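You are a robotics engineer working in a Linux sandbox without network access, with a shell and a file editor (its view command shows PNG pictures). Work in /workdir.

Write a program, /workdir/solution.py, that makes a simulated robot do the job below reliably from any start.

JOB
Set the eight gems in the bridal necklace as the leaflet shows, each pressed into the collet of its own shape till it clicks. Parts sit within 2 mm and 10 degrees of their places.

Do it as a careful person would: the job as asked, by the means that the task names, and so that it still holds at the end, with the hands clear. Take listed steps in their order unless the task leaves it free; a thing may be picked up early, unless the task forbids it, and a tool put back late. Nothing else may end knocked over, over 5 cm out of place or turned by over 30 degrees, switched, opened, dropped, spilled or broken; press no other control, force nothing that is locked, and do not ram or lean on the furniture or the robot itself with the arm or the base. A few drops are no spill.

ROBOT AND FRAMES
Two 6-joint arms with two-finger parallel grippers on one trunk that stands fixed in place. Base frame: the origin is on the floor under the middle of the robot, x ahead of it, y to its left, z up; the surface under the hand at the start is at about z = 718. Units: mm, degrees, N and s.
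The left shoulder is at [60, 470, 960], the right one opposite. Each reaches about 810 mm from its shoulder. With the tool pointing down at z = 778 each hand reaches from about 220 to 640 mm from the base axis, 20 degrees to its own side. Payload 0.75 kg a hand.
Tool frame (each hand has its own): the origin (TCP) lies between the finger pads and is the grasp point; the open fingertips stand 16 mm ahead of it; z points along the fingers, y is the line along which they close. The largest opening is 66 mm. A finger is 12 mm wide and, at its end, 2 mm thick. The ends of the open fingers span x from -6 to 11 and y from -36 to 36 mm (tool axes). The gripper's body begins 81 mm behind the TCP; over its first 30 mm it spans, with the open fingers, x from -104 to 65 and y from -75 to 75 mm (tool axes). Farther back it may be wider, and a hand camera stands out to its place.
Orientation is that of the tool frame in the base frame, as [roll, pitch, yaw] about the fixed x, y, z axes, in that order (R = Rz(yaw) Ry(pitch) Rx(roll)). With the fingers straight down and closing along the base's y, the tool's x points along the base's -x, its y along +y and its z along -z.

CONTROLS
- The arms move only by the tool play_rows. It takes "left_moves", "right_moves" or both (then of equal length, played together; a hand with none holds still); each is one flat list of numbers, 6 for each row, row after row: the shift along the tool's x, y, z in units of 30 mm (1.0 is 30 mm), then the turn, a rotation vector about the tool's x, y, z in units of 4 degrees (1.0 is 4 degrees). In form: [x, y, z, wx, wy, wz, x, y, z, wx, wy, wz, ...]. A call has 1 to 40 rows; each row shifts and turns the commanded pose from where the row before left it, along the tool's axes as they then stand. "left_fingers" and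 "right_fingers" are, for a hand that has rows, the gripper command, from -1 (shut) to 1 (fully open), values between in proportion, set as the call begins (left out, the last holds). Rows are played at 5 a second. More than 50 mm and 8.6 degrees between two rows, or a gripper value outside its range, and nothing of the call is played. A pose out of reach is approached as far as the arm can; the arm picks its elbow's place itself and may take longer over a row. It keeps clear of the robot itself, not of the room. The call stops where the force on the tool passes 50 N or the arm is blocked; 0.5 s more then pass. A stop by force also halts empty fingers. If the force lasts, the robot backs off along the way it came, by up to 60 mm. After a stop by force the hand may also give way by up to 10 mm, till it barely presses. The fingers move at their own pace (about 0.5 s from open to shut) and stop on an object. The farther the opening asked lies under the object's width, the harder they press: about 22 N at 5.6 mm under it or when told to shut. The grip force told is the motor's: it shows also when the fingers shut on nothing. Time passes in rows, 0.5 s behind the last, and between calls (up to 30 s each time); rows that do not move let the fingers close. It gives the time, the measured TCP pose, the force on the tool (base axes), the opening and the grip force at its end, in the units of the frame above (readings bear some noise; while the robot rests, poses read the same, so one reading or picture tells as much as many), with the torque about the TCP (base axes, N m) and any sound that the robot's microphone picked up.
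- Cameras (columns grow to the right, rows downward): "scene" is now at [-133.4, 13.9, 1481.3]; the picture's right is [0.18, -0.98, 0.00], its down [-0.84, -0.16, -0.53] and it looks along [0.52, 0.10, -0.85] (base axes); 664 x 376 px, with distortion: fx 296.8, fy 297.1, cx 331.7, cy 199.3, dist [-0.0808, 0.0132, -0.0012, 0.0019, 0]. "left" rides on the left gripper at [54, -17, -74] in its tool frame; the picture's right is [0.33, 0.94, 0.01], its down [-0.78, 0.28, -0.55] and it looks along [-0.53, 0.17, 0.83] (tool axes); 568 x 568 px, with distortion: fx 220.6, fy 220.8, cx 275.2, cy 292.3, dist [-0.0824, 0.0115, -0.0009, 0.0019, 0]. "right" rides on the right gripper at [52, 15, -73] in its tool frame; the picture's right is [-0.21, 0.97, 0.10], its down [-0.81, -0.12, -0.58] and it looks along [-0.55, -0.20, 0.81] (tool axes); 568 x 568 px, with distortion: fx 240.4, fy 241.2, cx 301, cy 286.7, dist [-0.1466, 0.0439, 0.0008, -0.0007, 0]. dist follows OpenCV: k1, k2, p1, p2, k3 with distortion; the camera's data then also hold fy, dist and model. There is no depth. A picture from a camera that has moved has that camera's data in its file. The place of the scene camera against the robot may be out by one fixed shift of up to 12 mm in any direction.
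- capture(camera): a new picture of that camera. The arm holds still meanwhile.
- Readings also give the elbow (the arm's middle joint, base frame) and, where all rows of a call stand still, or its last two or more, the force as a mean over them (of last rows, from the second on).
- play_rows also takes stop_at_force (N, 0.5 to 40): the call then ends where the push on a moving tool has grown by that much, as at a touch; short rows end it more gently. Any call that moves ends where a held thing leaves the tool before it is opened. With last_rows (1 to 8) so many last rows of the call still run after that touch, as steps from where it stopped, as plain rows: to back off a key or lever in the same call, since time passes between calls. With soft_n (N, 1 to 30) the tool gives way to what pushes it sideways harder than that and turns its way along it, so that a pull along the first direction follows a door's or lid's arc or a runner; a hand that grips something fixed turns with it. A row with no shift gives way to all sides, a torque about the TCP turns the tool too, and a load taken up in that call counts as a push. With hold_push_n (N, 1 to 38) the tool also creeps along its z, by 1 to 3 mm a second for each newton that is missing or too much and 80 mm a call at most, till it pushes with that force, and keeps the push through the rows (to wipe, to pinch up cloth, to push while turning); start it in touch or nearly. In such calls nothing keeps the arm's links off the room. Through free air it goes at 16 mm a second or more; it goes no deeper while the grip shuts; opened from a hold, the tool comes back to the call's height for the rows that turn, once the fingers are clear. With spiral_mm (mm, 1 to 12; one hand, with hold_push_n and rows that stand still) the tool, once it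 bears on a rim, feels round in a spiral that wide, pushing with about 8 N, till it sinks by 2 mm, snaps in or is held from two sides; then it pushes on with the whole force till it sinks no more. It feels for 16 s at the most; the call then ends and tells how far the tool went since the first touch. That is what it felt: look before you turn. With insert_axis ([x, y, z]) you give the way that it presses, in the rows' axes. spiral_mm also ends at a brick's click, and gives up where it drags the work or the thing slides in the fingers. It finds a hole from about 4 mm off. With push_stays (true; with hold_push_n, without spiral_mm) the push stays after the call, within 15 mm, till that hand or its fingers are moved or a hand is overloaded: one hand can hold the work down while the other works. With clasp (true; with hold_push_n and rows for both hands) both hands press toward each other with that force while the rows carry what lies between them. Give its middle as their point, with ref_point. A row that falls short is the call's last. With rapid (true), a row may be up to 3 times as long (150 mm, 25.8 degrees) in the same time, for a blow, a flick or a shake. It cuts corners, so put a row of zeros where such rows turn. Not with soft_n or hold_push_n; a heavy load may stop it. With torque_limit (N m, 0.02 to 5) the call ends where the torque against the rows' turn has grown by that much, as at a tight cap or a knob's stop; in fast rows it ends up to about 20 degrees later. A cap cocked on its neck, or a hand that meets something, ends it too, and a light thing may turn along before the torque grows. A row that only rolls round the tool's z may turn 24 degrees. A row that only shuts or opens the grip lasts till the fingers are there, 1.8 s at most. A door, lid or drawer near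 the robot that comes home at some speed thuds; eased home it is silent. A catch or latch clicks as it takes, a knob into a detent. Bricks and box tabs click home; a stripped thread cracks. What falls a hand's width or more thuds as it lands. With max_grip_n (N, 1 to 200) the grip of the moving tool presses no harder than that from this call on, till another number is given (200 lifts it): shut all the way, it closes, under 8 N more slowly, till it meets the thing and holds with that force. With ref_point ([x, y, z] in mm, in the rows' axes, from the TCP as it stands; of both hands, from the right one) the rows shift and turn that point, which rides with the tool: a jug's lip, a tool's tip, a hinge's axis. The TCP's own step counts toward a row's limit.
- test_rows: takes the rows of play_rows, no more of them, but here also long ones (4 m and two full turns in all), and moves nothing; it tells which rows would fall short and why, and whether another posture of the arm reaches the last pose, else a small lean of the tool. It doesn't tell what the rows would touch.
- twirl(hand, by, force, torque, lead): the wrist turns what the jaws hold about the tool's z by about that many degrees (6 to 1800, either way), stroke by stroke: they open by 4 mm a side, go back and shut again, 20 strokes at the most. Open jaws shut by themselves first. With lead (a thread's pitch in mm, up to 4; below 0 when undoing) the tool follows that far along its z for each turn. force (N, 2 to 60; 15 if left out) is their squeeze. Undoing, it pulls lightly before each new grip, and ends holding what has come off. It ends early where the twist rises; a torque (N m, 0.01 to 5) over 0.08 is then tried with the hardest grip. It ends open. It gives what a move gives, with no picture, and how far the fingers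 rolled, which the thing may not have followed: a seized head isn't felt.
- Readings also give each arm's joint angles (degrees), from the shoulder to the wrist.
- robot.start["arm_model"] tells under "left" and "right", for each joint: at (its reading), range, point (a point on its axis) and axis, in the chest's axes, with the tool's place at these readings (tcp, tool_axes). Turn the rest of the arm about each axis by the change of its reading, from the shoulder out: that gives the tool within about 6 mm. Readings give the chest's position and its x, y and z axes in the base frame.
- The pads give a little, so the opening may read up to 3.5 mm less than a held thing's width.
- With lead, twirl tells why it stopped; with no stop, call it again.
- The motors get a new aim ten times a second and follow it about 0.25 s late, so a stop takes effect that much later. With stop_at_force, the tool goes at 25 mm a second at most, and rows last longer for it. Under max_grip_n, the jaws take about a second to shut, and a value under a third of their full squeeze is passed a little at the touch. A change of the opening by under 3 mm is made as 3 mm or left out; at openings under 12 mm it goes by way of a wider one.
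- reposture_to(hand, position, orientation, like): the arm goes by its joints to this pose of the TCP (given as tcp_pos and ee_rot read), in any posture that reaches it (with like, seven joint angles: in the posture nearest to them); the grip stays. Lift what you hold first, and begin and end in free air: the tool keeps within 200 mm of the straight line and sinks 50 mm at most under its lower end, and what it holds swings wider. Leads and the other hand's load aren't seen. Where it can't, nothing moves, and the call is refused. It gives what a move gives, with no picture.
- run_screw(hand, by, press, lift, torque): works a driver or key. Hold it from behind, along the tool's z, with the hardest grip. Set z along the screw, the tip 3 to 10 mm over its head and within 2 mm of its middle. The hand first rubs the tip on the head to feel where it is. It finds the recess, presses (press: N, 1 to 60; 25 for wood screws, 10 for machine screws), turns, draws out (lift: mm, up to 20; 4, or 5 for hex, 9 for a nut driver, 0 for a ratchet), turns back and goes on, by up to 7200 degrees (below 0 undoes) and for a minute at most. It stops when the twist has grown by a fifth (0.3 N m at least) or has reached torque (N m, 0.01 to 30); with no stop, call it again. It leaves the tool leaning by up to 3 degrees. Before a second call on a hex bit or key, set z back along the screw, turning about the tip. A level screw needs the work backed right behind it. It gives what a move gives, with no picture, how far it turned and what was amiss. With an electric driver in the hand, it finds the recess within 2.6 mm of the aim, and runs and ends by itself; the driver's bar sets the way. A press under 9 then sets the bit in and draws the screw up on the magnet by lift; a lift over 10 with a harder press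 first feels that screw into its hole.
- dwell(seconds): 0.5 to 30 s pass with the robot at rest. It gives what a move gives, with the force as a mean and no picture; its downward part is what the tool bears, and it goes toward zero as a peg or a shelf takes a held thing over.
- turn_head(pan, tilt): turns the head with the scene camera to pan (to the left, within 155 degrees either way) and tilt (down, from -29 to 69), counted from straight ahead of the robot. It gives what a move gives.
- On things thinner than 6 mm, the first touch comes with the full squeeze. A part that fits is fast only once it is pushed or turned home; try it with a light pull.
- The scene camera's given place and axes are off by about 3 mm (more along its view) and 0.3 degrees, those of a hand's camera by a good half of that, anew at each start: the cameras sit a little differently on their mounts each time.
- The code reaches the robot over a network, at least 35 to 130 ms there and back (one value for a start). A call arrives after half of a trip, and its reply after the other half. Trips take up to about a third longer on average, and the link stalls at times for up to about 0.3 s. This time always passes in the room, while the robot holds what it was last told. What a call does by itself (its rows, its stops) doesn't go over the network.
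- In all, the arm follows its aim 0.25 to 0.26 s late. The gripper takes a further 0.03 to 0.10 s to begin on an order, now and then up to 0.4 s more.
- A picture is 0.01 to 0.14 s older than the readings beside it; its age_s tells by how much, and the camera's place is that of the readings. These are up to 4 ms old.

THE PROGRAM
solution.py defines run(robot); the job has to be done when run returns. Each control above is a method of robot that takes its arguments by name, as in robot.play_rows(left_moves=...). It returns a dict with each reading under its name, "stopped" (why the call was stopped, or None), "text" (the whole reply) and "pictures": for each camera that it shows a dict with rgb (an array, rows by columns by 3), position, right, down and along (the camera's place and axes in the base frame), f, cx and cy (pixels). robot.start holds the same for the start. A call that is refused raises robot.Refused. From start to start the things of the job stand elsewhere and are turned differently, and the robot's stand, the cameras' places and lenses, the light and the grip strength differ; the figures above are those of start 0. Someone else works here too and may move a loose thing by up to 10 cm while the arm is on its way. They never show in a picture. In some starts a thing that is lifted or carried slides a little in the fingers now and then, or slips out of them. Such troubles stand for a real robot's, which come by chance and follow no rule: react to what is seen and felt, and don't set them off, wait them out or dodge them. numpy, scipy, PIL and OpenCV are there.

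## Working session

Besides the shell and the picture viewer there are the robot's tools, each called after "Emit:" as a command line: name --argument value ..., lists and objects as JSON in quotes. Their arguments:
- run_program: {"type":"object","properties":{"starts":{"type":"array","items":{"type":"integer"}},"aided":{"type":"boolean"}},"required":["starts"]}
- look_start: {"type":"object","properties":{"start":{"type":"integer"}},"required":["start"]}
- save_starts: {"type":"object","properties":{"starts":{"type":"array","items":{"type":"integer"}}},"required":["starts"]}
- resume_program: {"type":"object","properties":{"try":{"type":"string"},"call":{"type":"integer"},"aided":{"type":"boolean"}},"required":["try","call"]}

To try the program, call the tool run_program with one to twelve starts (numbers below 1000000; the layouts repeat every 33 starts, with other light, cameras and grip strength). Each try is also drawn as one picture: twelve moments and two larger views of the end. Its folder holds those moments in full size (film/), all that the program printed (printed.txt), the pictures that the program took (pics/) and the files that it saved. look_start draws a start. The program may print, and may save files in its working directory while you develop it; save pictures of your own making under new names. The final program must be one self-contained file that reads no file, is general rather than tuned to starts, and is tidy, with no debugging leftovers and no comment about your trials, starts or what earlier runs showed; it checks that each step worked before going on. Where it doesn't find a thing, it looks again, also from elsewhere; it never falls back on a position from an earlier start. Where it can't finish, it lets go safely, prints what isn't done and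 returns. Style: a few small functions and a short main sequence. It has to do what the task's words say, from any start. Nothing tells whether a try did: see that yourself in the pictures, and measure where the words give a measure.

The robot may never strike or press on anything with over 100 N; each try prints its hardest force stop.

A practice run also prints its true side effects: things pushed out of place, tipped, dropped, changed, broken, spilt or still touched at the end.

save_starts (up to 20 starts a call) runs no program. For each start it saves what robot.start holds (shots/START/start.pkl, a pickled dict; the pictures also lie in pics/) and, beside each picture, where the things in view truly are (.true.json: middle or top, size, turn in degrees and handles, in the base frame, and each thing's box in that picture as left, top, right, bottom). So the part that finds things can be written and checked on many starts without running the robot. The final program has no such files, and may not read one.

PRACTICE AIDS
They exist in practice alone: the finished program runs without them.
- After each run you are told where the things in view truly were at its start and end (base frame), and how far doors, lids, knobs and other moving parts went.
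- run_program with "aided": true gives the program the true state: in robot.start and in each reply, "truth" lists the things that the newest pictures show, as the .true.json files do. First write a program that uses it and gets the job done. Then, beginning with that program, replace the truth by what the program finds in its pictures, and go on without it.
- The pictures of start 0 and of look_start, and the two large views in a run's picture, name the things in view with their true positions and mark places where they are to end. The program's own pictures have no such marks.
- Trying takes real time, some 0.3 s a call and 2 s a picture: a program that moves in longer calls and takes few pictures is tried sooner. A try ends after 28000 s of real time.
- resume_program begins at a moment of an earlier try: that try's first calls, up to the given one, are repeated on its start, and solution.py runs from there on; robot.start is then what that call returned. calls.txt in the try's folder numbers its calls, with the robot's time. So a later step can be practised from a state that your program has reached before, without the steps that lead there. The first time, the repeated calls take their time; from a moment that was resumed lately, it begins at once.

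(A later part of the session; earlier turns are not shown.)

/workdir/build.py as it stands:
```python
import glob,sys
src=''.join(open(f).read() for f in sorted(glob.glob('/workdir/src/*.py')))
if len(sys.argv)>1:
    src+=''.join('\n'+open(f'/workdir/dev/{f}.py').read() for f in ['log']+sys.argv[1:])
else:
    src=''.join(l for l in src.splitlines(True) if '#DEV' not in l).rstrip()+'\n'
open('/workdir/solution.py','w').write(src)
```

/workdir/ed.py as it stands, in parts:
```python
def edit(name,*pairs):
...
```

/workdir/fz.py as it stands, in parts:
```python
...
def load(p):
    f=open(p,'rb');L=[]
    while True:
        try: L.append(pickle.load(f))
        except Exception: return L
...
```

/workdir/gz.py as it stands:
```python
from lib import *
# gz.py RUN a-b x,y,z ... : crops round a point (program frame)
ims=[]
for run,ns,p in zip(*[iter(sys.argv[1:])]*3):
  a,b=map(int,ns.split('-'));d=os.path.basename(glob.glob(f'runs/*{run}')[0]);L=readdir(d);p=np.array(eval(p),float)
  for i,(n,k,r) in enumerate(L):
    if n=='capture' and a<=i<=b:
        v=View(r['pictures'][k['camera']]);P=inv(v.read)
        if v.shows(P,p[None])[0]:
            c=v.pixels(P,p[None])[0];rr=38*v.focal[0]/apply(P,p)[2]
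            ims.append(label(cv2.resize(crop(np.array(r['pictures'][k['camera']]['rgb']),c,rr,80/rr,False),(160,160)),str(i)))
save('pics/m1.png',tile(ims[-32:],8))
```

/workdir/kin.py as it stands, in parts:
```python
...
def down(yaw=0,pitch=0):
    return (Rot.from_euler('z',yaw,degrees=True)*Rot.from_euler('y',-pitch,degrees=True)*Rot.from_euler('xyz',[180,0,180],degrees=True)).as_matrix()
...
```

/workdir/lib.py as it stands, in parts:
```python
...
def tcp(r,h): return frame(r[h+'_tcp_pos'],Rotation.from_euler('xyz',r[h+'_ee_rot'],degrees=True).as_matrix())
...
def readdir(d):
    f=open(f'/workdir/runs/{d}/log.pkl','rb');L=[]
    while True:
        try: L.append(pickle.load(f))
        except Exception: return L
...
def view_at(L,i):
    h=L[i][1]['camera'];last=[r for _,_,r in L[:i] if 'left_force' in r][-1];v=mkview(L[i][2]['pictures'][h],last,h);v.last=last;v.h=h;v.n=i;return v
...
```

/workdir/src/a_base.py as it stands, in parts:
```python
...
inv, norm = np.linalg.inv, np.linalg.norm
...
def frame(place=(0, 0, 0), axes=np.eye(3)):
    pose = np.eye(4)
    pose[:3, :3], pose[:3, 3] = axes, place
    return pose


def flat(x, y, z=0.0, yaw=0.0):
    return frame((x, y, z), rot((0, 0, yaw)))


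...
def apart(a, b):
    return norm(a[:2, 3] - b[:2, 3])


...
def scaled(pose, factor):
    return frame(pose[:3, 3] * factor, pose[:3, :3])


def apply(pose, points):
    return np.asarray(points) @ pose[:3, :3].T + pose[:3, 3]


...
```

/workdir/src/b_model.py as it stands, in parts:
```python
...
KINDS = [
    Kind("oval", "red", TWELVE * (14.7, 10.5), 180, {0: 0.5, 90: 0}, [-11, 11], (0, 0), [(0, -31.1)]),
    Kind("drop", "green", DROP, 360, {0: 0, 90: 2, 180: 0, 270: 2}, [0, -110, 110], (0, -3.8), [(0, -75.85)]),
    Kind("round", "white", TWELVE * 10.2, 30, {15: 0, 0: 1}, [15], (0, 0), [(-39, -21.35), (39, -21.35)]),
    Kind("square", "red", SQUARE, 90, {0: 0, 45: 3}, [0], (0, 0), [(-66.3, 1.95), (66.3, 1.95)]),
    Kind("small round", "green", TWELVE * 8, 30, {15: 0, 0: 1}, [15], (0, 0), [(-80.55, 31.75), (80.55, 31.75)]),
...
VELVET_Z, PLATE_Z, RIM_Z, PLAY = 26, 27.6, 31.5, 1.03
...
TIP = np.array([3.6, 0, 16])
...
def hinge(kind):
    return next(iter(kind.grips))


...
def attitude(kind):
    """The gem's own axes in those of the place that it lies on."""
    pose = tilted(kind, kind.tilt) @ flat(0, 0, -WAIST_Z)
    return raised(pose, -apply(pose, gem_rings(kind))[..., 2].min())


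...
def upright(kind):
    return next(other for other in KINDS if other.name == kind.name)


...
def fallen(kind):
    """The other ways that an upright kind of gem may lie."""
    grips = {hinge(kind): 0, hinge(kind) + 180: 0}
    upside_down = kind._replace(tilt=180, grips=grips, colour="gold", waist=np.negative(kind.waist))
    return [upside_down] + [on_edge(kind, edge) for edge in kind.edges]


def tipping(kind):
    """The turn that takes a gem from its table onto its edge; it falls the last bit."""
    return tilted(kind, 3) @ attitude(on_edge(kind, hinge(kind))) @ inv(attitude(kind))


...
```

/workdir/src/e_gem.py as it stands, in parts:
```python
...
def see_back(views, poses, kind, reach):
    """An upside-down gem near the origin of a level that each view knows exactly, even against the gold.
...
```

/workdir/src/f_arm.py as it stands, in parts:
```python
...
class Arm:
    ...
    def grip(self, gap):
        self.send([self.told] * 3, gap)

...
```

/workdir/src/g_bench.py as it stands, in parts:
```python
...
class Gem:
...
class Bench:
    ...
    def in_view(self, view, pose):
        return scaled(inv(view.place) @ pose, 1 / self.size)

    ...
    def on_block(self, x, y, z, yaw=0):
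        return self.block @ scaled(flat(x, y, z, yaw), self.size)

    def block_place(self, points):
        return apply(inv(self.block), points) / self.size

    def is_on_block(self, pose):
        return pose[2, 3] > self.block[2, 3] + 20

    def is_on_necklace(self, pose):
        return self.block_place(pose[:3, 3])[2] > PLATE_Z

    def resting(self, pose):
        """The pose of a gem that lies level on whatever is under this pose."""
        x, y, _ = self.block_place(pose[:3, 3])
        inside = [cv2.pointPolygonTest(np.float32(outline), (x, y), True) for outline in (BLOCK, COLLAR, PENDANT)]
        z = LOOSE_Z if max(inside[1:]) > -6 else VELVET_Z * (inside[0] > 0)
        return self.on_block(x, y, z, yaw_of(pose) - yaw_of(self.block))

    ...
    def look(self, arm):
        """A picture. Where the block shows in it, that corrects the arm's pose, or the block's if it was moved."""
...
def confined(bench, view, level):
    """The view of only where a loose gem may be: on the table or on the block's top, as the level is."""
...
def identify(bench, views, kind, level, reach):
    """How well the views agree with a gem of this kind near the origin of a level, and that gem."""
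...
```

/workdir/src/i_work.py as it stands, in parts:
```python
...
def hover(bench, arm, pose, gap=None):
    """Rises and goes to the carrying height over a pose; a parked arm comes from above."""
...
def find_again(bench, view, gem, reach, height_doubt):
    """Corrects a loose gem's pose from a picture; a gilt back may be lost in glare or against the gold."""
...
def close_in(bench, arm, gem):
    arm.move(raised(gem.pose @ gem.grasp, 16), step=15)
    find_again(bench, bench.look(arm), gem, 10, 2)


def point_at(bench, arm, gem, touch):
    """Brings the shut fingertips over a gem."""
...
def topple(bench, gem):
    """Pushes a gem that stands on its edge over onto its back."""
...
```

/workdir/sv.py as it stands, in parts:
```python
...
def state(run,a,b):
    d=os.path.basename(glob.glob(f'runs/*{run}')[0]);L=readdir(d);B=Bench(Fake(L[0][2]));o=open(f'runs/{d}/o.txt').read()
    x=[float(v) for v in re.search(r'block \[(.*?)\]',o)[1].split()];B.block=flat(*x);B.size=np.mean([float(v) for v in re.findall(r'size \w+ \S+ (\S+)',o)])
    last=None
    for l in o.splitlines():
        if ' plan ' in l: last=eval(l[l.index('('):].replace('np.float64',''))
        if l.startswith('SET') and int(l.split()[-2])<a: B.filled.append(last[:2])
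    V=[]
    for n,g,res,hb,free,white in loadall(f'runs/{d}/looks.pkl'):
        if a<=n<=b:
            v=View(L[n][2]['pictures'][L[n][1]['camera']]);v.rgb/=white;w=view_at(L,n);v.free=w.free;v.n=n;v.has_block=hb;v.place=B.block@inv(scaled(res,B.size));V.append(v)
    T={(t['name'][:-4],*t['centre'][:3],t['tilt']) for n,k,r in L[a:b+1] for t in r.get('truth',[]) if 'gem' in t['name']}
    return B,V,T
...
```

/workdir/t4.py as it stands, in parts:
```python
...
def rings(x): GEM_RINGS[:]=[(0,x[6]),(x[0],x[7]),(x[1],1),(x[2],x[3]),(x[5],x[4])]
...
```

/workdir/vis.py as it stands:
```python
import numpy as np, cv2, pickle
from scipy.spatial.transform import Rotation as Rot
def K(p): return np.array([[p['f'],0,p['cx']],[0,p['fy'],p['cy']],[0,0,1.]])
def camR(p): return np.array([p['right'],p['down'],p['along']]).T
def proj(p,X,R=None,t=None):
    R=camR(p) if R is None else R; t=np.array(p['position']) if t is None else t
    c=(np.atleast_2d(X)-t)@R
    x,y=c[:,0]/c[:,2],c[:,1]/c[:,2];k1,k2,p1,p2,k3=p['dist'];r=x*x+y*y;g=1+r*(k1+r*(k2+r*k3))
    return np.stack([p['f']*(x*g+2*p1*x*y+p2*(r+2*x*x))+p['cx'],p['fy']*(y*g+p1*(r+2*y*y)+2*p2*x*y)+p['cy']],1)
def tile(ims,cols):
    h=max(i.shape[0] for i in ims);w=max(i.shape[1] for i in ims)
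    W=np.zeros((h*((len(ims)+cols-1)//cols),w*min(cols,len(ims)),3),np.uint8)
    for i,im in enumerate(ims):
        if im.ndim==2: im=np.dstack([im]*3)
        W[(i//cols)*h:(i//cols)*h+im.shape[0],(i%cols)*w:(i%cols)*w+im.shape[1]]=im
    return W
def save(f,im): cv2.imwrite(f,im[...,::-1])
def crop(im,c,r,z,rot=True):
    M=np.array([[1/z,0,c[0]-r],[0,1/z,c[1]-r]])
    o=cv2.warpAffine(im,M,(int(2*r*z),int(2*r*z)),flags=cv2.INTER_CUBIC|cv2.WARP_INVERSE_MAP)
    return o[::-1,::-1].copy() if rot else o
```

```bash
cd /workdir && export OMP_NUM_THREADS=1; cat > hist.py <<'E'
from lib import *
# hist.py RUN name : true history of gems
for run,name in zip(*[iter(sys.argv[1:])]*2):
  d=os.path.basename(glob.glob(f'runs/*{run}')[0]);L=readdir(d);seen=[];out=[]
  for i,(n,k,r) in enumerate(L):
    for t in (r.get('truth') or []) if n=='capture' else []:
        if t['name']==name+' gem':
            key=(*np.round(t['centre']).astype(int).tolist(),t['tilt'])
            if not any(norm(np.subtract(key,s))<6 for s in seen[-3:]): out.append(f'{i}:{key}'.replace(' ',''));seen.append(key)
  print(run,name,' '.join(out))
E
python hist.py 028_start0 square 028_start104 oval 028_start99 drop 028_start11 drop 028_start104 drop
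```

```text
028_start0 square 3:(513,-144,724,0) 3:(590,116,724,0) 395:(433,-27,751,179) 437:(368,-47,779,175) 439:(368,-45,757,175) 439:(590,116,724,0) 443:(367,-48,750,175) 461:(355,-15,782,93) 463:(356,-14,762,93) 463:(590,116,724,0) 471:(355,-14,753,93) 493:(334,-12,753,90) 510:(254,6,724,0) 510:(590,116,724,0) 552:(441,103,779,1) 555:(442,100,763,1) 559:(254,6,724,0) 559:(443,99,752,1) 585:(478,-29,750,168) 643:(357,-17,785,81) 646:(355,-15,762,82) 646:(444,99,751,0) 654:(354,-15,754,82) 658:(354,-15,753,90) 677:(335,-14,753,90) 677:(445,100,751,0) 695:(269,-9,724,180) 787:(360,-17,779,93) 789:(361,-14,759,93) 789:(445,101,751,0) 794:(360,-13,753,93) 815:(340,-13,753,90) 832:(315,5,724,0) 832:(446,101,751,0) 870:(432,-27,775,1) 874:(435,-26,763,0) 880:(435,-25,752,0) 880:(447,102,751,0)
028_start104 oval 3:(340,236,732,0) 61:(394,-61,756,180) 105:(339,-154,790,94) 108:(341,-151,772,95) 111:(341,-151,762,94) 130:(368,-216,732,180) 200:(340,-155,786,93) 203:(340,-149,770,93) 209:(340,-150,761,93) 230:(360,-149,760,90) 246:(405,-161,756,0) 305:(365,-64,782,1) 308:(369,-62,769,0) 311:(369,-62,759,0)
028_start99 drop 3:(441,-264,724,0) 111:(386,-250,724,0) 152:(430,-49,754,98) 154:(423,-64,749,180) 252:(364,-48,779,180) 254:(361,-47,759,180) 257:(361,-46,749,180) 276:(349,-15,785,93) 278:(349,-14,769,94) 281:(349,-15,760,93) 313:(341,-7,759,90) 390:(231,-371,924,90) 398:(206,-557,4,180)
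028_start11 drop 3:(440,-368,727,0) 249:(383,-115,760,90)
028_start104 drop 3:(526,90,732,0) 344:(387,38,756,180)
```

```bash
cd /workdir && export OMP_NUM_THREADS=1; python gz.py 028_start104 345-352 385,35,760 028_start104 371-377 385,35,760 028_start104 476-481 385,35,760 028_start11 250-256 385,-122,758 028_start0 905-935 387,-45,746; grep -n "tipping\|\"tip\"" -A4 old/src_026/b_model.py old/src_026/h_plan.py old/src_026/i_work.py | cut -d/ -f3 | cut -c1-150
```

```text
b_model.py:78:def tipping(kind):
b_model.py-79-    """The turn that takes a gem from its table onto its edge, or from there onto its back; it falls the last bit."""
b_model.py-80-    return frame(axes=rot(3 * hinge(kind))) @ attitude(tipped(kind, kind.tilt - 90)) @ inv(attitude(kind))
b_model.py-81-
b_model.py-82-
--
h_plan.py:5:# A goal is where a hold puts the gem: to "set" it, or on the velvet to "rest" or "tip" it and take it anew.
h_plan.py-6-Goal = namedtuple("Goal", "cost place purpose")
h_plan.py-7-
h_plan.py-8-LEANS = (-50, -46, -42, -38, -33, -28, -21, -14, -7, 0, 10, 20, 28, 34, 38, 41, 44)
h_plan.py-9-RESTS = [(0, 45), (-60, -80), (60, -80), (-92, -62), (92, -62)]  # bare velvet
--
h_plan.py:102:        ends, tip, purpose = rests, tipping(kind), "tip"
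h_plan.py-103-    else:
h_plan.py-104-        ends, tip, purpose = [(*seat, PLATE_Z, 0) for seat in bench.open_seats(kind)], np.eye(4), "set"
h_plan.py-105-    for place in ends:
h_plan.py-106-        goals = improved(goals, costs(bench.on_block(*place), tip), place, purpose)
--
i_work.py:197:    if goal.purpose == "tip":
i_work.py:198:        gem.kind, gem.grasp = tipped(gem.kind, gem.kind.tilt - 90), tipping(gem.kind) @ gem.grasp
i_work.py-199-        bench.in_doubt = True
i_work.py-200-    try:
i_work.py-201-        (put_in if goal.purpose == "set" else put_down)(bench, arm, gem, goal.place)
i_work.py-202-    except Trouble:
```

View /workdir/pics/m1.png

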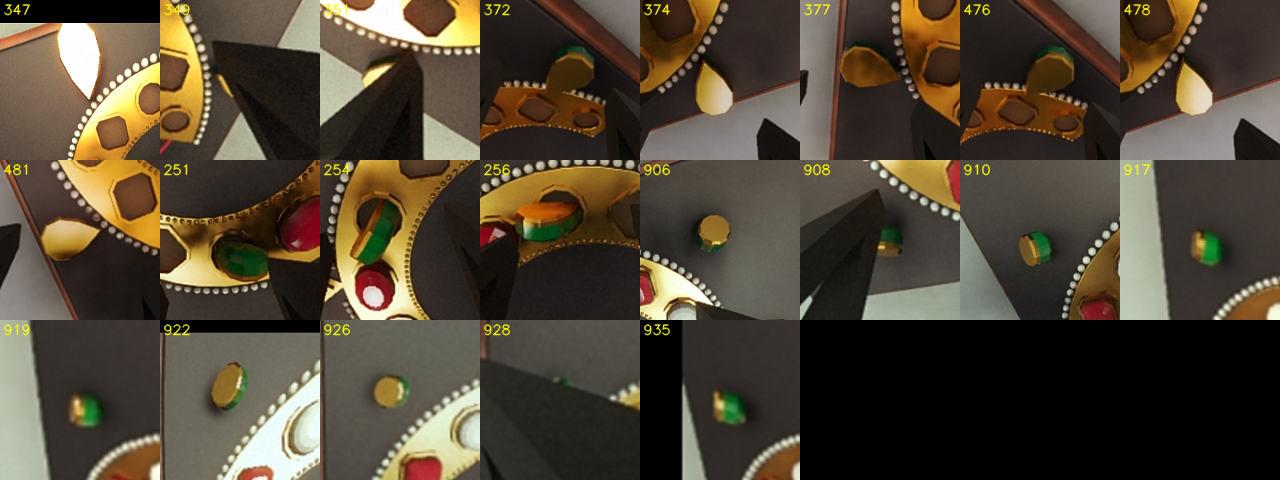

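```bash
cd /workdir && export OMP_NUM_THREADS=1; cp -r src old/src_028; cat ed.py; cat > e.py <<'E'
from ed import edit
edit('b_',
 ('# repeat: the turn','\nDROP = '), '''# repeat: the turn after which the gem looks the same; grips: the directions across which the fingers
# can hold it, each with a cost (the first is also the axis that it is tilted about); sides: the direction
# and tilt of each side that it can lie on; waist: the middle of its widest part; seats: its collets;
# tilt: 0 if it lies upright, 90 on its edge, 180 upside down.
Kind = namedtuple("Kind", "name colour outline repeat grips sides waist seats tilt", defaults=[0])
''',
 '[-11, 11]','[(-11, 90), (11, 90)]',
 '[0, -110, 110], (0, -3.8), [(0, -75.85)]),','[(0, 90), (-110, 90), (110, 90)],\n         (0, -3.8), [(0, -75.85)]),',
 '[15], (0, 0), [(-39','[(15, 90)], (0, 0), [(-39',
 '[0], (0, 0), [(-66','[(0, 90)], (0, 0), [(-66',
 '[15], (0, 0), [(-80.55','[(15, 90), (15, 136)],\n         (0, 0), [(-80.55',
 '{0: rings[1:], 90: rings, 180: rings[:2]}[kind.tilt]','{0: rings[1:], 180: rings[:2]}.get(kind.tilt, rings)',
 ('def on_edge','\n\ndef fallen'),'''def on_side(kind, direction, tilt):
    return upright(kind)._replace(tilt=tilt, grips={direction: 0, direction + 180: 0}, repeat=360, waist=(0, 0))


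def tipped(kind):
    return on_side(kind, hinge(kind), kind.tilt - 90)
''',
 '[on_edge(kind, edge) for edge in kind.edges]','[on_side(kind, *side) for side in kind.sides]',
 'from its table onto its edge; it falls the last bit."""','a quarter turn nearer to upright; it falls the last bit."""',
 'attitude(on_edge(kind, hinge(kind)))','attitude(tipped(kind))')
edit('e_','    if kind.tilt == 90:\n        return 16','    if kind.tilt % 180:\n        return 16','    if kind.tilt == 90:\n        guess','    if kind.tilt % 180:\n        guess')
edit('h_', ('    if kind.tilt == 180:\n        ends','    else:\n        ends'),'    if kind.tilt:\n        ends, tip, purpose = rests, tipping(kind), "tip"\n')
edit('i_', ('def point_at','def slide'),'',
 '    point_at(bench, arm, gem, touch)\n','''    gem.grasp = touch
    hover(bench, arm, gem.pose @ touch, 40)
    find_again(bench, bench.look(arm), gem, 24, 2)
    close_in(bench, arm, gem)
    arm.grip(0)
''',
 'on_edge(gem.kind, hinge(gem.kind))','tipped(gem.kind)',
 '''    if gem.kind.tilt == 90 and not bench.is_on_necklace(gem.pose):
        return topple(bench, gem)
''','')
E
python e.py; diff -r src old/src_028 | grep -c '^[<>]'; sed -n 1,25p src/b_model.py | cut -c1-80; cat lib.py | head -40
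```

```text
def edit(name,*pairs):
    import glob
    f=glob.glob(f'/workdir/src/{name}*')[0];s=open(f).read()
    for a,b in zip(pairs[::2],pairs[1::2]):
        if isinstance(a,tuple):
            i=s.index(a[0]);j=s.index(a[1],i+1) if a[1] else len(s);s=s[:i]+b+s[j:]
        else:
            assert s.count(a)==1,(s.count(a),a);s=s.replace(a,b)
    open(f,'w').write(s)
70
# ---------------------------------------------------------------- the parts

# repeat: the turn after which the gem looks the same; grips: the directions acr
# can hold it, each with a cost (the first is also the axis that it is tilted ab
# and tilt of each side that it can lie on; waist: the middle of its widest part
# tilt: 0 if it lies upright, 90 on its edge, 180 upside down.
Kind = namedtuple("Kind", "name colour outline repeat grips sides waist seats ti

DROP = np.insert(mirrored(np.array([(4.04, -15.75), (9.43, -11.28), (10.87, -4.3
SQUARE = mirrored(np.array([(6.5, -9.5), (9.5, -6.5), (9.5, 6.5), (6.5, 9.5)]))
TWELVE = arc(1, np.arange(12) * 30)

# In the order of the leaflet's steps.
KINDS = [
    Kind("oval", "red", TWELVE * (14.7, 10.5), 180, {0: 0.5, 90: 0}, [(-11, 90),
    Kind("drop", "green", DROP, 360, {0: 0, 90: 2, 180: 0, 270: 2}, [(0, 90), (-
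         (0, -3.8), [(0, -75.85)]),
    Kind("round", "white", TWELVE * 10.2, 30, {15: 0, 0: 1}, [(15, 90)], (0, 0),
    Kind("square", "red", SQUARE, 90, {0: 0, 45: 3}, [(0, 90)], (0, 0), [(-66.3,
    Kind("small round", "green", TWELVE * 8, 30, {15: 0, 0: 1}, [(15, 90), (15, 
         (0, 0), [(-80.55, 31.75), (80.55, 31.75)]),
]
GEM_RINGS = [(0, 0.92), (2.4, 1), (8.3, 1), (10.6, 0.82), (12.2, 0.5)]  # height
GILT_Z, WAIST_Z, TOP_Z = 2.4, 5.4, 12.2  # of a gem: where its gilt back ends, t
BLOCK = np.array([(125, 112.5), (-125, 112.5), (-125, -112.5), (125, -112.5)])
import glob,pickle,json,time,os,sys
for _f in sorted(glob.glob('/workdir/src/*.py')): exec(compile(open(_f).read(),_f,'exec'))
from vis import tile,save,crop
np.set_printoptions(suppress=True,linewidth=200,precision=2)
def tcp(r,h): return frame(r[h+'_tcp_pos'],Rotation.from_euler('xyz',r[h+'_ee_rot'],degrees=True).as_matrix())
def mkview(pic,r,h):
    v=View(pic);v.tool=inv(v.read)@tcp(r,h)
    for f in finger_corners(r[h+'_finger_gap']): v.hide(v.tool,f,5)
    return v
def draw_gem(v,kind,P,r=42,z=4.5,rgb=None):
    c=v.pixels(P,np.array([[0,0,6.]]))[0];im=crop(np.clip(v.rgb if rgb is None else rgb,0,255).astype(np.uint8),c,r,z,False)
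    for p in (outline_of(v,P,gem_corners(kind),36)[1]-c+r)*z: cv2.circle(im,tuple((p*16).round().astype(int)),14,(0,0,255),-1,cv2.LINE_AA,4)
    return im[::-1,::-1].copy()
def label(im,t,y=14): cv2.putText(im,t,(3,y),0,.45,(255,255,0),1,cv2.LINE_AA);return im
def readlog(run):
    f=open(glob.glob(f'/workdir/runs/{run:03d}_*/log.pkl')[0],'rb');L=[]
    while True:
        try: L.append(pickle.load(f))
        except EOFError: return L
def readdir(d):
    f=open(f'/workdir/runs/{d}/log.pkl','rb');L=[]
    while True:
        try: L.append(pickle.load(f))
        except Exception: return L
class Replay:
    """plays a log back to the program"""
    class Refused(Exception): pass
    def __init__(s,d):
        s.L=readdir(d);s.start=s.last=s.L[0][2];s.n=0
    def __getattr__(s,name):
        def call(**kw):
            s.n+=1;n,k,r=s.L[s.n];assert n==name,(s.n,n,name);s.last=r;return r
        return call
def survey_views(d):
    """bench and localised views of a logged survey"""
    def skip(bench,arm,*a):
        r=arm.robot
        while r.L[r.n+1][0]!='capture': r.n+=1
        arm.reply=r.L[r.n][2]
    g=find_block.__globals__;old=g['overlook'];g['overlook']=skip
```

```bash
cd /workdir && export OMP_NUM_THREADS=1; cat > exs.py <<'E'
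# collects the exam cases of aided runs
from sv import *
cases=[]
for d in sorted(glob.glob('runs/02[4-9]_*')+glob.glob('runs/0[3-9]*_*')):
    run=os.path.basename(d)
    if not os.path.exists(d+'/o.txt'): continue
    ex=re.findall(r'EXAM (\d+) ([a-z ]+) \d',open(d+'/o.txt').read())
    if not ex: continue
    L=readdir(run)
    if 'truth' not in L[0][2]: continue
    import sv; sv.readdir=lambda d:L
    for n,name in ex:
        n=int(n);B,V,T=state(run,n-7,n);V=V[-3:]
        o=open(d+'/o.txt').read()
        tip=apply(tcp(L[n][2],L[n][1]['camera']),TIP)
        T=sorted([t for t in T if t[0]==name and norm(np.subtract(t[1:3],tip[:2]))<30],key=lambda t:norm(np.subtract(t[1:3],tip[:2])))
        lev=B.resting(V[-1].place@view_at(L,n).tool@frame(TIP)) if V[-1].has_block else None
        B.arms=B.busy=[]
        for v in V: v.rgb=v.rgb.astype(np.float16);v.free=v.free>.5
        if lev is not None: cases.append((run,n,name,B,V,T[0] if T else None,lev))
pickle.dump(cases,open('exams.pkl','wb'));print(len(cases))
E
grep -n "def view_at" -A6 lib.py; time python exs.py
```

```text
59:def view_at(L,i):
60-    h=L[i][1]['camera'];last=[r for _,_,r in L[:i] if 'left_force' in r][-1];v=mkview(L[i][2]['pictures'][h],last,h);v.last=last;v.h=h;v.n=i;return v
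61-def draw_block(v,P,z=1):
62-    im=cv2.resize(np.clip(v.rgb*1.2,0,255).astype(np.uint8),None,fx=z,fy=z,interpolation=cv2.INTER_CUBIC);pts=block_edges(P,True)[0]
63-    for p in (v.pixels(P,pts)[v.shows(P,pts)]+.5)*z-.5: cv2.circle(im,tuple((p*16).round().astype(int).tolist()),12,(0,255,255),-1,cv2.LINE_AA,4)
64-    return im[::-1,::-1].copy()
65-def true_block(L,i,size):Traceback (most recent call last):
  File "/workdir/exs.py", line 15, in <module>
    tip=apply(tcp(L[n][2],L[n][1]['camera']),TIP)
              ~~~^^^^^^^^^^^^^^^^^^^^^^^^^^^
  File "/workdir/lib.py", line 5, in tcp
    def tcp(r,h): return frame(r[h+'_tcp_pos'],Rotation.from_euler('xyz',r[h+'_ee_rot'],degrees=True).as_matrix())
                               ~^^^^^^^^^^^^^^
KeyError: 'left_tcp_pos'

real	0m1.119s
user	0m0.717s
sys	0m0.292s
```

```bash
cd /workdir && export OMP_NUM_THREADS=1; sed -i "s/tip=apply(tcp(L\[n\]\[2\],/tip=apply(tcp(view_at(L,n).last,/" exs.py; time python exs.py; cat > ex.py <<'E'
from lib import *
import lib
cases=pickle.load(open('exams.pkl','rb'));part=int(sys.argv[1]);out=[]
for run,n,name,B,V,T,lev in cases[part::2]:
    for v in V: v.rgb=np.float32(v.rgb);v.free=np.float32(v.free)
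    k=next(k for k in KINDS if k.name==name);R=[identify(B,V,kk,lev,24) for kk in [k,*fallen(k)]]
    a,g=max(R,key=lambda r:r[0]);ok=T and abs(g.kind.tilt-T[4])<25 and apart(g.pose,flat(*T[1:3]))<12
    if not ok or a<.7: print(run[:3]+run[9:],n,name[:2],T and (T[4],int(B.block_place(np.array(T[1:4]))[2])),'ok' if ok else 'NO',' '.join(f'{r[0]:.2f}'[1:] for r in R))
    else: out.append(a)
print(len(out),'good')
E
(python ex.py 0 > o1.txt & python ex.py 1 > o2.txt; wait); sort o1.txt o2.txt
```

```text
126
026113 233 ro None NO .04 .00 .14
026113 275 ro (180, 31) ok .00 .59 .00
026142 359 sq (0, 29) NO .91 .00 .42
0264 336 sm (0, 28) ok .69 .00 .19 .05
0270 179 dr None NO .00 .49 .04 .03 .04
027104 69 ov (162, 32) ok .00 .65 .00 .03
02711 117 dr None NO .00 .00 .00 .00 .03
02711 142 dr (90, 14) ok .11 .20 .16 .17 .63
02711 185 dr None NO .21 .00 .35 .24 .36
02711 228 dr (90, 14) ok .14 .21 .09 .23 .41
02711 270 dr (90, 14) ok .09 .27 .25 .21 .61
02711 313 dr None NO .16 .00 .40 .28 .30
02711 355 dr (90, 14) ok .11 .01 .28 .23 .65
02711 416 dr None NO .17 .00 .43 .31 .33
02711 500 dr None NO .37 .00 .43 .35 .20
02711 64 ov None NO .91 .01 .28 .37
0272 139 ov (180, 41) ok .00 .62 .00 .00
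0272 185 ov (90, 45) ok .28 .00 .67 .69
0272 304 dr None NO .30 .00 .28 .13 .14
0272 458 ro None NO .06 .00 .30
0272 64 ov None NO .18 .00 .01 .00
0275 210 dr None NO .00 .00 .00 .11 .03
0275 271 dr (180, 21) ok .03 .50 .22 .02 .06
0275 304 dr (180, 21) ok .00 .66 .01 .00 .00
0275 337 dr (180, 21) ok .00 .70 .03 .00 .00
0275 361 dr (90, 31) ok .19 .00 .63 .20 .32
0275 389 dr (90, 31) ok .16 .00 .58 .18 .11
0275 473 ro None NO .00 .00 .12
0275 70 ov None NO .13 .07 .50 .44
02799 110 ov (180, 33) ok .00 .51 .00 .00
02799 138 ov (180, 33) ok .00 .34 .00 .00
02799 189 ov (90, 37) ok .17 .00 .48 .61
02799 268 dr None NO .00 .42 .09 .00 .00
02799 351 dr (90, 44) ok .12 .00 .52 .26 .25
02799 381 dr (90, 44) ok .14 .00 .32 .12 .20
02799 547 ro None NO .22 .11 .07
02799 677 sq (162, 35) ok .00 .44 .07
02799 68 ov None NO .15 .00 .17 .10
02799 814 sq None NO .44 .00 .21
02799 827 sq None NO .36 .00 .23
02799 835 sq None NO .43 .00 .08
0280 131 dr None NO .50 .00 .46 .26 .27
0280 209 ro None NO .36 .83 .17
0280 251 ro (89, 40) ok .33 .00 .36
0280 299 ro None NO .07 .00 .06
0280 401 sq (179, 38) ok .00 .39 .00
0280 425 sq (179, 38) ok .00 .48 .00
0280 452 sq None NO .00 .62 .12
0280 497 sq (90, 40) ok .26 .00 .67
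0280 514 sq None NO .43 .00 .22
0280 591 sq None NO .00 .00 .00
0280 681 sq (90, 40) ok .30 .00 .47
0280 700 sq None NO .41 .00 .11
0280 711 sq None NO .42 .00 .16
0280 721 sq None NO .45 .00 .08
0280 731 sq None NO .42 .00 .09
0280 819 sq (90, 40) ok .27 .00 .67
0280 837 sq (0, 10) NO .40 .00 .13
0280 910 sm None NO .00 .00 .36 .00
028104 135 ov (90, 31) NO .48 .00 .33 .28
028104 144 ov None NO .42 .00 .26 .27
028104 154 ov None NO .39 .00 .25 .20
028104 162 ov None NO .38 .00 .19 .25
028104 251 ov None NO .53 .00 .20 .24
028104 351 dr None NO .00 .00 .07 .09 .10
028104 377 dr (180, 26) ok .00 .13 .04 .00 .00
028104 420 dr (180, 26) ok .00 .21 .04 .09 .04
028104 481 dr (180, 26) ok .00 .38 .10 .07 .16
028104 68 ov None NO .00 .00 .00 .00
028104 92 ov (180, 26) ok .00 .46 .00 .00
02811 109 ov (90, 38) ok .04 .00 .42 .37
02811 118 ov (90, 38) ok .24 .00 .48 .53
02811 188 ov (90, 38) ok .16 .00 .69 .64
02811 202 ov (90, 38) NO .95 .00 .33 .26
02811 256 dr (89, 40) ok .00 .00 .03 .08 .00
02811 65 ov None NO .00 .00 .00 .09
02899 158 dr (98, 38) NO .00 .01 .14 .12 .04
02899 200 dr (180, 32) ok .00 .41 .11 .05 .11
02899 242 dr (180, 32) ok .10 .67 .21 .15 .23
02899 266 dr (180, 32) ok .00 .58 .18 .10 .10
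02899 290 dr (90, 43) ok .09 .00 .44 .27 .27
02899 304 dr (90, 43) ok .17 .00 .60 .16 .17
02899 317 dr (90, 43) ok .20 .00 .29 .25 .25
02899 378 dr (90, 43) ok .15 .00 .54 .16 .23
02899 395 dr None NO .00 .00 .23 .19 .27
17 good
24 good
real	0m14.504s
user	0m10.356s
sys	0m3.361s
```

```bash
cd /workdir && export OMP_NUM_THREADS=1; cat > e.py <<'E'
from ed import edit
edit('g_', ('def identify','    weights = np.array'),'''def identify(bench, views, kind, level, reach):
    """How well the views agree with a gem of this kind near the origin of a level, and that gem."""
    if kind.colour != "gold" or not bench.is_on_block(level):
        return identify_by_outline(bench, views, kind, level, reach)
    views = [view for view in views if view.has_block] or views
    level = bench.on_block(*bench.block_place(level[:3, 3])[:2], PLATE_Z)
    agreeing, pose = see_back([confined(bench, view, level) for view in views],
                              [bench.in_view(view, level) for view in views], kind, reach)
    gem = Gem(kind, bench.resting(level @ scaled(pose, bench.size)))
    if bench.is_on_necklace(gem.pose):
        return agreeing, gem
    return max((agreeing, gem), identify_by_outline(bench, views, kind, gem.pose, 2), key=lambda option: option[0])


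def identify_by_outline(bench, views, kind, level, reach):
''')
E
python e.py; cat > ex2.py <<'E'
from lib import *
cases=pickle.load(open('exams.pkl','rb'));Y=[];N=[]
for run,n,name,B,V,T,lev in cases:
    if not B.is_on_block(lev): continue
    for v in V: v.rgb=np.float32(v.rgb);v.free=np.float32(v.free)
    k=next(k for k in KINDS if k.name==name);a,g=identify(B,V,fallen(k)[0],lev,24)
    if T and T[4]>150: Y.append(round(a,2)*(-1 if B.is_on_necklace(g.pose) else 1))
    elif a>.3: N.append((run,n,round(a,2),B.is_on_necklace(g.pose)))
print(np.array(Y));print(*[' '.join(map(str,n)) for n in N],sep='; ')
E
python ex2.py
```

```text
[ 0.88 -0.65  0.84  0.85  0.54  0.96  0.95  0.87  0.75  0.86  0.86 -0.76 -0.44 -0.39 -0.48  1.    0.73  0.79  0.86  0.72  0.73  0.68  0.76]
027_start0 179 0.49 True; 027_start99 268 0.72 False; 028_start0 209 0.83 False; 028_start0 452 0.89 False; 028_start99 158 0.66 False
```

```bash
cd /workdir && export OMP_NUM_THREADS=1; cat > e.py <<'E'
from ed import edit
edit('i_', 'if agreeing < max([0.6, *rivals]) - 0.2:','if agreeing < max([0.55 if seen.kind.tilt else 0.75, *rivals]) - 0.2:')
E
python e.py; python build.py none; python -c "import ast;ast.parse(open('solution.py').read())"
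```

```text
(no output)
```

Emit:
run_program --starts '[204,206,207,208,210,211,213,214,216,217,218,219]' --aided true

```text
start 204: the simulator could not run this start; take another

start 206: the program ran to its end; ended at 1084 s after 575 calls; force stops 0; side effects: none; picture: runs/029_start206/film.png
truly, at the start (base frame, mm): oval gem middle [397.0, 42.0, 736.0], turned -57.0 degrees; drop gem middle [573.0, 128.0, 736.0], turned -125.0 degrees; round gem middle [480.0, -247.0, 736.0], turned -14.0 degrees; round gem middle [587.0, -302.0, 736.0], turned 23.0 degrees; square gem middle [414.0, -154.0, 736.0], turned 32.0 degrees; square gem middle [610.0, 194.0, 736.0], turned -3.0 degrees; small round gem middle [578.0, -226.0, 736.0], turned -157.0 degrees; small round gem middle [651.0, 158.0, 736.0], turned 133.0 degrees; necklace setting block middle [576.0, -41.0, 745.0], turned -82.0 degrees
truly, at the end (base frame, mm): oval gem middle [544.0, -44.0, 764.0], turned -80.0 degrees; drop gem middle [499.0, -50.0, 764.0], turned -82.0 degrees; round gem middle [560.0, -82.0, 764.0], turned 67.0 degrees; round gem middle [549.0, -3.0, 764.0], turned 6.0 degrees; square gem middle [587.0, -106.0, 764.0], turned -81.0 degrees; square gem middle [568.0, 28.0, 764.0], turned 100.0 degrees; small round gem middle [596.0, 47.0, 764.0], turned -52.0 degrees; small round gem middle [619.0, -116.0, 764.0], turned 71.0 degrees; scrap tray middle [597.0, 411.0, 743.0], turned -81.0 degrees
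All eight gems are set.

start 207: the program ran to its end; ended at 675 s after 368 calls; force stops 0; side effects: none; picture: runs/029_start207/film.png
truly, at the start (base frame, mm): oval gem middle [293.0, 282.0, 723.0], turned -40.0 degrees; drop gem middle [298.0, 142.0, 723.0], turned -154.0 degrees; round gem middle [524.0, 77.0, 723.0], turned -130.0 degrees; round gem middle [427.0, 125.0, 723.0], turned -22.0 degrees; square gem middle [330.0, -305.0, 723.0], turned -2.0 degrees; square gem middle [516.0, -301.0, 723.0], turned 133.0 degrees; small round gem middle [259.0, -236.0, 723.0], turned 70.0 degrees; small round gem middle [389.0, 253.0, 723.0], turned -94.0 degrees; necklace setting block middle [411.0, -65.0, 732.0], turned -71.0 degrees
truly, at the end (base frame, mm): oval gem middle [382.0, -85.0, 750.0], turned 108.0 degrees; drop gem middle [340.0, -98.0, 750.0], turned -71.0 degrees; round gem middle [379.0, -46.0, 750.0], turned -101.0 degrees; round gem middle [403.0, -118.0, 750.0], turned -134.0 degrees; square gem middle [392.0, -13.0, 750.0], turned -162.0 degrees; square gem middle [433.0, -136.0, 750.0], turned 17.0 degrees; small round gem middle [465.0, -140.0, 750.0], turned 79.0 degrees; small round gem middle [416.0, 9.0, 750.0], turned 81.0 degrees; scrap tray middle [377.0, 494.0, 731.0], turned -85.0 degrees; knurled dome nut middle [299.0, 725.0, 784.0], turned -93.0 degrees; minute hand middle [319.0, 724.0, 773.0], turned -93.0 degrees; necklace setting block middle [411.0, -75.0, 732.0], turned -72.0 degrees; hour hand middle [311.0, 725.0, 764.0], turned -93.0 degrees; knurled ring nut middle [299.0, 725.0, 755.0], turned -93.0 degrees; stained dial middle [299.0, 725.0, 756.0], turned -93.0 degrees;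 onyx clock case middle [292.0, 726.0, 750.0], turned -93.0 degrees
All eight gems are set.

start 208: the program ran to its end; ended at 778 s after 395 calls; force stops 0; side effects: none; picture: runs/029_start208/film.png
truly, at the start (base frame, mm): oval gem middle [476.0, 176.0, 728.0], turned -148.0 degrees; drop gem middle [536.0, 184.0, 728.0], turned 180.0 degrees; round gem middle [376.0, -198.0, 728.0], turned -11.0 degrees; round gem middle [434.0, -335.0, 728.0], turned 81.0 degrees; square gem middle [331.0, 94.0, 728.0], turned 33.0 degrees; square gem middle [661.0, -95.0, 728.0], turned -178.0 degrees; small round gem middle [659.0, -211.0, 728.0], turned 54.0 degrees; small round gem middle [522.0, -249.0, 728.0], turned 17.0 degrees; necklace setting block middle [496.0, -46.0, 738.0], turned -78.0 degrees
truly, at the end (base frame, mm): oval gem middle [466.0, -53.0, 757.0], turned 101.0 degrees; drop gem middle [419.0, -63.0, 758.0], turned -77.0 degrees; round gem middle [485.0, -91.0, 758.0], turned -138.0 degrees; round gem middle [467.0, -10.0, 758.0], turned 10.0 degrees; square gem middle [485.0, 24.0, 758.0], turned -82.0 degrees; square gem middle [515.0, -114.0, 758.0], turned -77.0 degrees; small round gem middle [550.0, -122.0, 758.0], turned 130.0 degrees; small round gem middle [513.0, 45.0, 758.0], turned 42.0 degrees; scrap tray middle [425.0, 465.0, 734.0], turned -64.0 degrees; knurled ring nut middle [344.0, 678.0, 760.0], turned -78.0 degrees; stained dial middle [344.0, 678.0, 760.0], turned -78.0 degrees; onyx clock case middle [337.0, 677.0, 755.0], turned -78.0 degrees
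All eight gems are set.

start 210: the program ran to its end; ended at 753 s after 315 calls; force stops 0; side effects: none; picture: runs/029_start210/film.png
truly, at the start (base frame, mm): oval gem middle [322.0, 145.0, 716.0], turned -48.0 degrees; drop gem middle [405.0, -195.0, 716.0], turned 7.0 degrees; round gem middle [560.0, 77.0, 716.0], turned 53.0 degrees; round gem middle [380.0, -266.0, 716.0], turned 152.0 degrees; square gem middle [290.0, -359.0, 716.0], turned 61.0 degrees; square gem middle [579.0, -64.0, 716.0], turned -116.0 degrees; small round gem middle [515.0, 168.0, 716.0], turned -139.0 degrees; small round gem middle [287.0, -167.0, 716.0], turned -74.0 degrees; necklace setting block middle [428.0, -21.0, 726.0], turned -85.0 degrees; leaflet middle [760.0, -115.0, 840.0], turned -76.0 degrees; scrap tray middle [494.0, 508.0, 725.0], turned -116.0 degrees
truly, at the end (base frame, mm): oval gem middle [399.0, -41.0, 744.0], turned 95.0 degrees; drop gem middle [356.0, -46.0, 744.0], turned -85.0 degrees; round gem middle [562.0, 79.0, 716.0], turned 53.0 degrees; round gem middle [413.0, -78.0, 744.0], turned -174.0 degrees; square gem middle [290.0, -359.0, 716.0], turned 61.0 degrees; square gem middle [579.0, -64.0, 716.0], turned -116.0 degrees; small round gem middle [287.0, -167.0, 716.0], turned -74.0 degrees; scrap tray middle [494.0, 508.0, 725.0], turned -116.0 degrees; stained dial middle [361.0, 716.0, 750.0], turned -85.0 degrees; onyx clock case middle [354.0, 715.0, 744.0], turned -85.0 degrees
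Stopped: a round gem could not be set. Not set: round, square, square, small round, small round

start 211: the program ran to its end; ended at 727 s after 396 calls; force stops 0; side effects: none; picture: runs/029_start211/film.png
truly, at the start (base frame, mm): oval gem middle [331.0, 199.0, 723.0], turned -78.0 degrees; drop gem middle [426.0, 211.0, 723.0], turned 64.0 degrees; round gem middle [328.0, -364.0, 723.0], turned -2.0 degrees; round gem middle [546.0, -265.0, 723.0], turned -19.0 degrees; square gem middle [407.0, -328.0, 723.0], turned 123.0 degrees; square gem middle [383.0, 121.0, 723.0], turned -8.0 degrees; small round gem middle [353.0, 89.0, 723.0], turned 80.0 degrees; small round gem middle [451.0, -282.0, 723.0], turned -49.0 degrees; necklace setting block middle [501.0, -36.0, 733.0], turned -111.0 degrees
truly, at the end (base frame, mm): oval gem middle [474.0, -24.0, 753.0], turned 66.0 degrees; drop gem middle [430.0, -7.0, 753.0], turned -112.0 degrees; round gem middle [499.0, 11.0, 753.0], turned 101.0 degrees; round gem middle [469.0, -66.0, 753.0], turned -21.0 degrees; square gem middle [481.0, -102.0, 753.0], turned 68.0 degrees; square gem middle [533.0, 28.0, 753.0], turned 67.0 degrees; small round gem middle [505.0, -128.0, 753.0], turned 154.0 degrees; small round gem middle [568.0, 31.0, 753.0], turned -171.0 degrees; scrap tray middle [460.0, 421.0, 731.0], turned -123.0 degrees; stained dial middle [472.0, 700.0, 755.0], turned -85.0 degrees; onyx clock case middle [466.0, 699.0, 749.0], turned -85.0 degrees
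All eight gems are set.

start 213: the simulator could not run this start; take another

start 214: the program ran to its end; ended at 846 s after 438 calls; force stops 0; side effects: none; picture: runs/029_start214/film.png
truly, at the start (base frame, mm): oval gem middle [296.0, 217.0, 730.0], turned -101.0 degrees; drop gem middle [476.0, -262.0, 730.0], turned 134.0 degrees; round gem middle [609.0, 90.0, 730.0], turned 10.0 degrees; round gem middle [580.0, -325.0, 730.0], turned 107.0 degrees; square gem middle [510.0, 195.0, 730.0], turned -141.0 degrees; square gem middle [630.0, -119.0, 730.0], turned -153.0 degrees; small round gem middle [329.0, -80.0, 730.0], turned 75.0 degrees; small round gem middle [361.0, 154.0, 730.0], turned -115.0 degrees; necklace setting block middle [474.0, -68.0, 740.0], turned -95.0 degrees; scrap tray middle [512.0, 433.0, 737.0], turned -119.0 degrees
truly, at the end (base frame, mm): oval gem middle [448.0, -67.0, 760.0], turned 85.0 degrees; drop gem middle [400.0, -63.0, 760.0], turned -94.0 degrees; round gem middle [454.0, -110.0, 760.0], turned 54.0 degrees; round gem middle [462.0, -27.0, 760.0], turned 84.0 degrees; square gem middle [489.0, 0.0, 760.0], turned 85.0 degrees; square gem middle [476.0, -141.0, 760.0], turned -6.0 degrees; small round gem middle [507.0, -159.0, 760.0], turned -71.0 degrees; small round gem middle [522.0, 12.0, 760.0], turned 114.0 degrees; scrap tray middle [512.0, 433.0, 737.0], turned -119.0 degrees; knurled dome nut middle [343.0, 675.0, 788.0], turned -25.0 degrees; knurled ring nut middle [343.0, 675.0, 760.0], turned -25.0 degrees; stained dial middle [343.0, 675.0, 761.0], turned -25.0 degrees; onyx clock case middle [340.0, 669.0, 755.0], turned -25.0 degrees
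All eight gems are set.

start 216: the program ran to its end; ended at 871 s after 480 calls; force stops 0; side effects: none; picture: runs/029_start216/film.png
truly, at the start (base frame, mm): oval gem middle [543.0, -290.0, 727.0], turned -5.0 degrees; drop gem middle [376.0, 320.0, 727.0], turned -95.0 degrees; round gem middle [579.0, -172.0, 727.0], turned -38.0 degrees; round gem middle [596.0, -231.0, 727.0], turned 144.0 degrees; square gem middle [481.0, -163.0, 727.0], turned 4.0 degrees; square gem middle [534.0, 369.0, 727.0], turned 50.0 degrees; small round gem middle [446.0, 236.0, 727.0], turned 35.0 degrees; necklace setting block middle [508.0, 28.0, 736.0], turned -76.0 degrees; leaflet middle [744.0, 55.0, 853.0], turned -75.0 degrees
truly, at the end (base frame, mm): oval gem middle [481.0, 19.0, 755.0], turned -74.0 degrees; drop gem middle [437.0, 9.0, 755.0], turned -76.0 degrees; round gem middle [500.0, -17.0, 755.0], turned -15.0 degrees; round gem middle [482.0, 60.0, 755.0], turned 163.0 degrees; square gem middle [498.0, 92.0, 755.0], turned -75.0 degrees; square gem middle [530.0, -38.0, 755.0], turned -76.0 degrees; small round gem middle [562.0, -45.0, 755.0], turned -135.0 degrees; small round gem middle [524.0, 114.0, 755.0], turned 46.0 degrees; scrap tray middle [461.0, 532.0, 735.0], turned -85.0 degrees; knurled dome nut middle [281.0, 724.0, 788.0], turned -50.0 degrees; minute hand middle [296.0, 737.0, 777.0], turned -50.0 degrees; hour hand middle [290.0, 732.0, 768.0], turned -50.0 degrees; knurled ring nut middle [281.0, 724.0, 759.0], turned -50.0 degrees; stained dial middle [281.0, 724.0, 759.0], turned -50.0 degrees; onyx clock case middle [276.0, 720.0, 754.0], turned -50.0 degrees
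All eight gems are set.

start 217: the program ran to its end; ended at 572 s after 317 calls; force stops 0; side effects: none; picture: runs/029_start217/film.png
truly, at the start (base frame, mm): oval gem middle [269.0, -404.0, 729.0], turned -168.0 degrees; drop gem middle [521.0, 23.0, 729.0], turned -92.0 degrees; round gem middle [442.0, 91.0, 729.0], turned 144.0 degrees; round gem middle [370.0, 44.0, 729.0], turned 124.0 degrees; square gem middle [549.0, 120.0, 729.0], turned -3.0 degrees; square gem middle [501.0, -308.0, 729.0], turned -111.0 degrees; small round gem middle [555.0, -308.0, 729.0], turned 107.0 degrees; small round gem middle [425.0, -344.0, 729.0], turned 54.0 degrees; necklace setting block middle [426.0, -130.0, 739.0], turned -100.0 degrees; leaflet middle [717.0, -275.0, 848.0], turned -100.0 degrees
truly, at the end (base frame, mm): oval gem middle [398.0, -124.0, 758.0], turned -101.0 degrees; drop gem middle [352.0, -115.0, 758.0], turned -101.0 degrees; round gem middle [415.0, -86.0, 758.0], turned -130.0 degrees; round gem middle [400.0, -165.0, 758.0], turned 81.0 degrees; square gem middle [419.0, -197.0, 758.0], turned -11.0 degrees; square gem middle [444.0, -63.0, 758.0], turned -12.0 degrees; small round gem middle [477.0, -54.0, 758.0], turned 51.0 degrees; small round gem middle [446.0, -217.0, 758.0], turned 171.0 degrees; necklace setting block middle [429.0, -130.0, 739.0], turned -100.0 degrees; knurled ring nut middle [532.0, 625.0, 762.0], turned -56.0 degrees
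All eight gems are set.

start 218: the program ran to its end; ended at 542 s after 303 calls; force stops 0; side effects: none; picture: runs/029_start218/film.png
truly, at the start (base frame, mm): oval gem middle [340.0, -262.0, 731.0], turned -48.0 degrees; drop gem middle [457.0, 98.0, 731.0], turned -57.0 degrees; round gem middle [489.0, 244.0, 731.0], turned -180.0 degrees; round gem middle [398.0, 112.0, 731.0], turned -9.0 degrees; square gem middle [411.0, -241.0, 731.0], turned 39.0 degrees; square gem middle [203.0, -289.0, 731.0], turned 19.0 degrees; small round gem middle [600.0, -327.0, 731.0], turned 148.0 degrees; small round gem middle [505.0, -193.0, 731.0], turned 49.0 degrees; necklace setting block middle [395.0, -43.0, 740.0], turned -98.0 degrees
truly, at the end (base frame, mm): oval gem middle [366.0, -39.0, 758.0], turned 79.0 degrees; drop gem middle [324.0, -33.0, 758.0], turned -97.0 degrees; round gem middle [380.0, -5.0, 758.0], turned 113.0 degrees; round gem middle [369.0, -77.0, 758.0], turned 20.0 degrees; square gem middle [387.0, -106.0, 758.0], turned -98.0 degrees; square gem middle [405.0, 18.0, 758.0], turned -8.0 degrees; small round gem middle [435.0, 27.0, 758.0], turned 169.0 degrees; small round gem middle [413.0, -123.0, 758.0], turned 174.0 degrees; scrap tray middle [547.0, 394.0, 739.0], turned -76.0 degrees; necklace setting block middle [394.0, -44.0, 740.0], turned -98.0 degrees
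All eight gems are set.

start 219: the program ran to its end; ended at 802 s after 428 calls; force stops 0; side effects: none; picture: runs/029_start219/film.png
truly, at the start (base frame, mm): oval gem middle [274.0, 194.0, 719.0], turned 14.0 degrees; drop gem middle [477.0, 289.0, 719.0], turned -13.0 degrees; round gem middle [556.0, 82.0, 719.0], turned 49.0 degrees; round gem middle [348.0, -66.0, 719.0], turned 33.0 degrees; square gem middle [353.0, -129.0, 719.0], turned -123.0 degrees; square gem middle [438.0, 369.0, 719.0], turned -7.0 degrees; small round gem middle [221.0, -63.0, 719.0], turned -28.0 degrees; small round gem middle [542.0, 43.0, 719.0], turned 160.0 degrees; necklace setting block middle [396.0, 73.0, 728.0], turned -103.0 degrees; leaflet middle [723.0, 28.0, 848.0], turned -92.0 degrees; scrap tray middle [589.0, 461.0, 728.0], turned -109.0 degrees
truly, at the end (base frame, mm): oval gem middle [376.0, 77.0, 745.0], turned -103.0 degrees; drop gem middle [335.0, 87.0, 745.0], turned -102.0 degrees; round gem middle [393.0, 110.0, 745.0], turned -104.0 degrees; round gem middle [376.0, 39.0, 745.0], turned -104.0 degrees; square gem middle [420.0, 130.0, 745.0], turned 78.0 degrees; square gem middle [392.0, 10.0, 745.0], turned 77.0 degrees; small round gem middle [416.0, -10.0, 745.0], turned -105.0 degrees; small round gem middle [450.0, 137.0, 745.0], turned 110.0 degrees; necklace setting block middle [404.0, 70.0, 728.0], turned -103.0 degrees; scrap tray middle [589.0, 461.0, 728.0], turned -109.0 degrees
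All eight gems are set.
```

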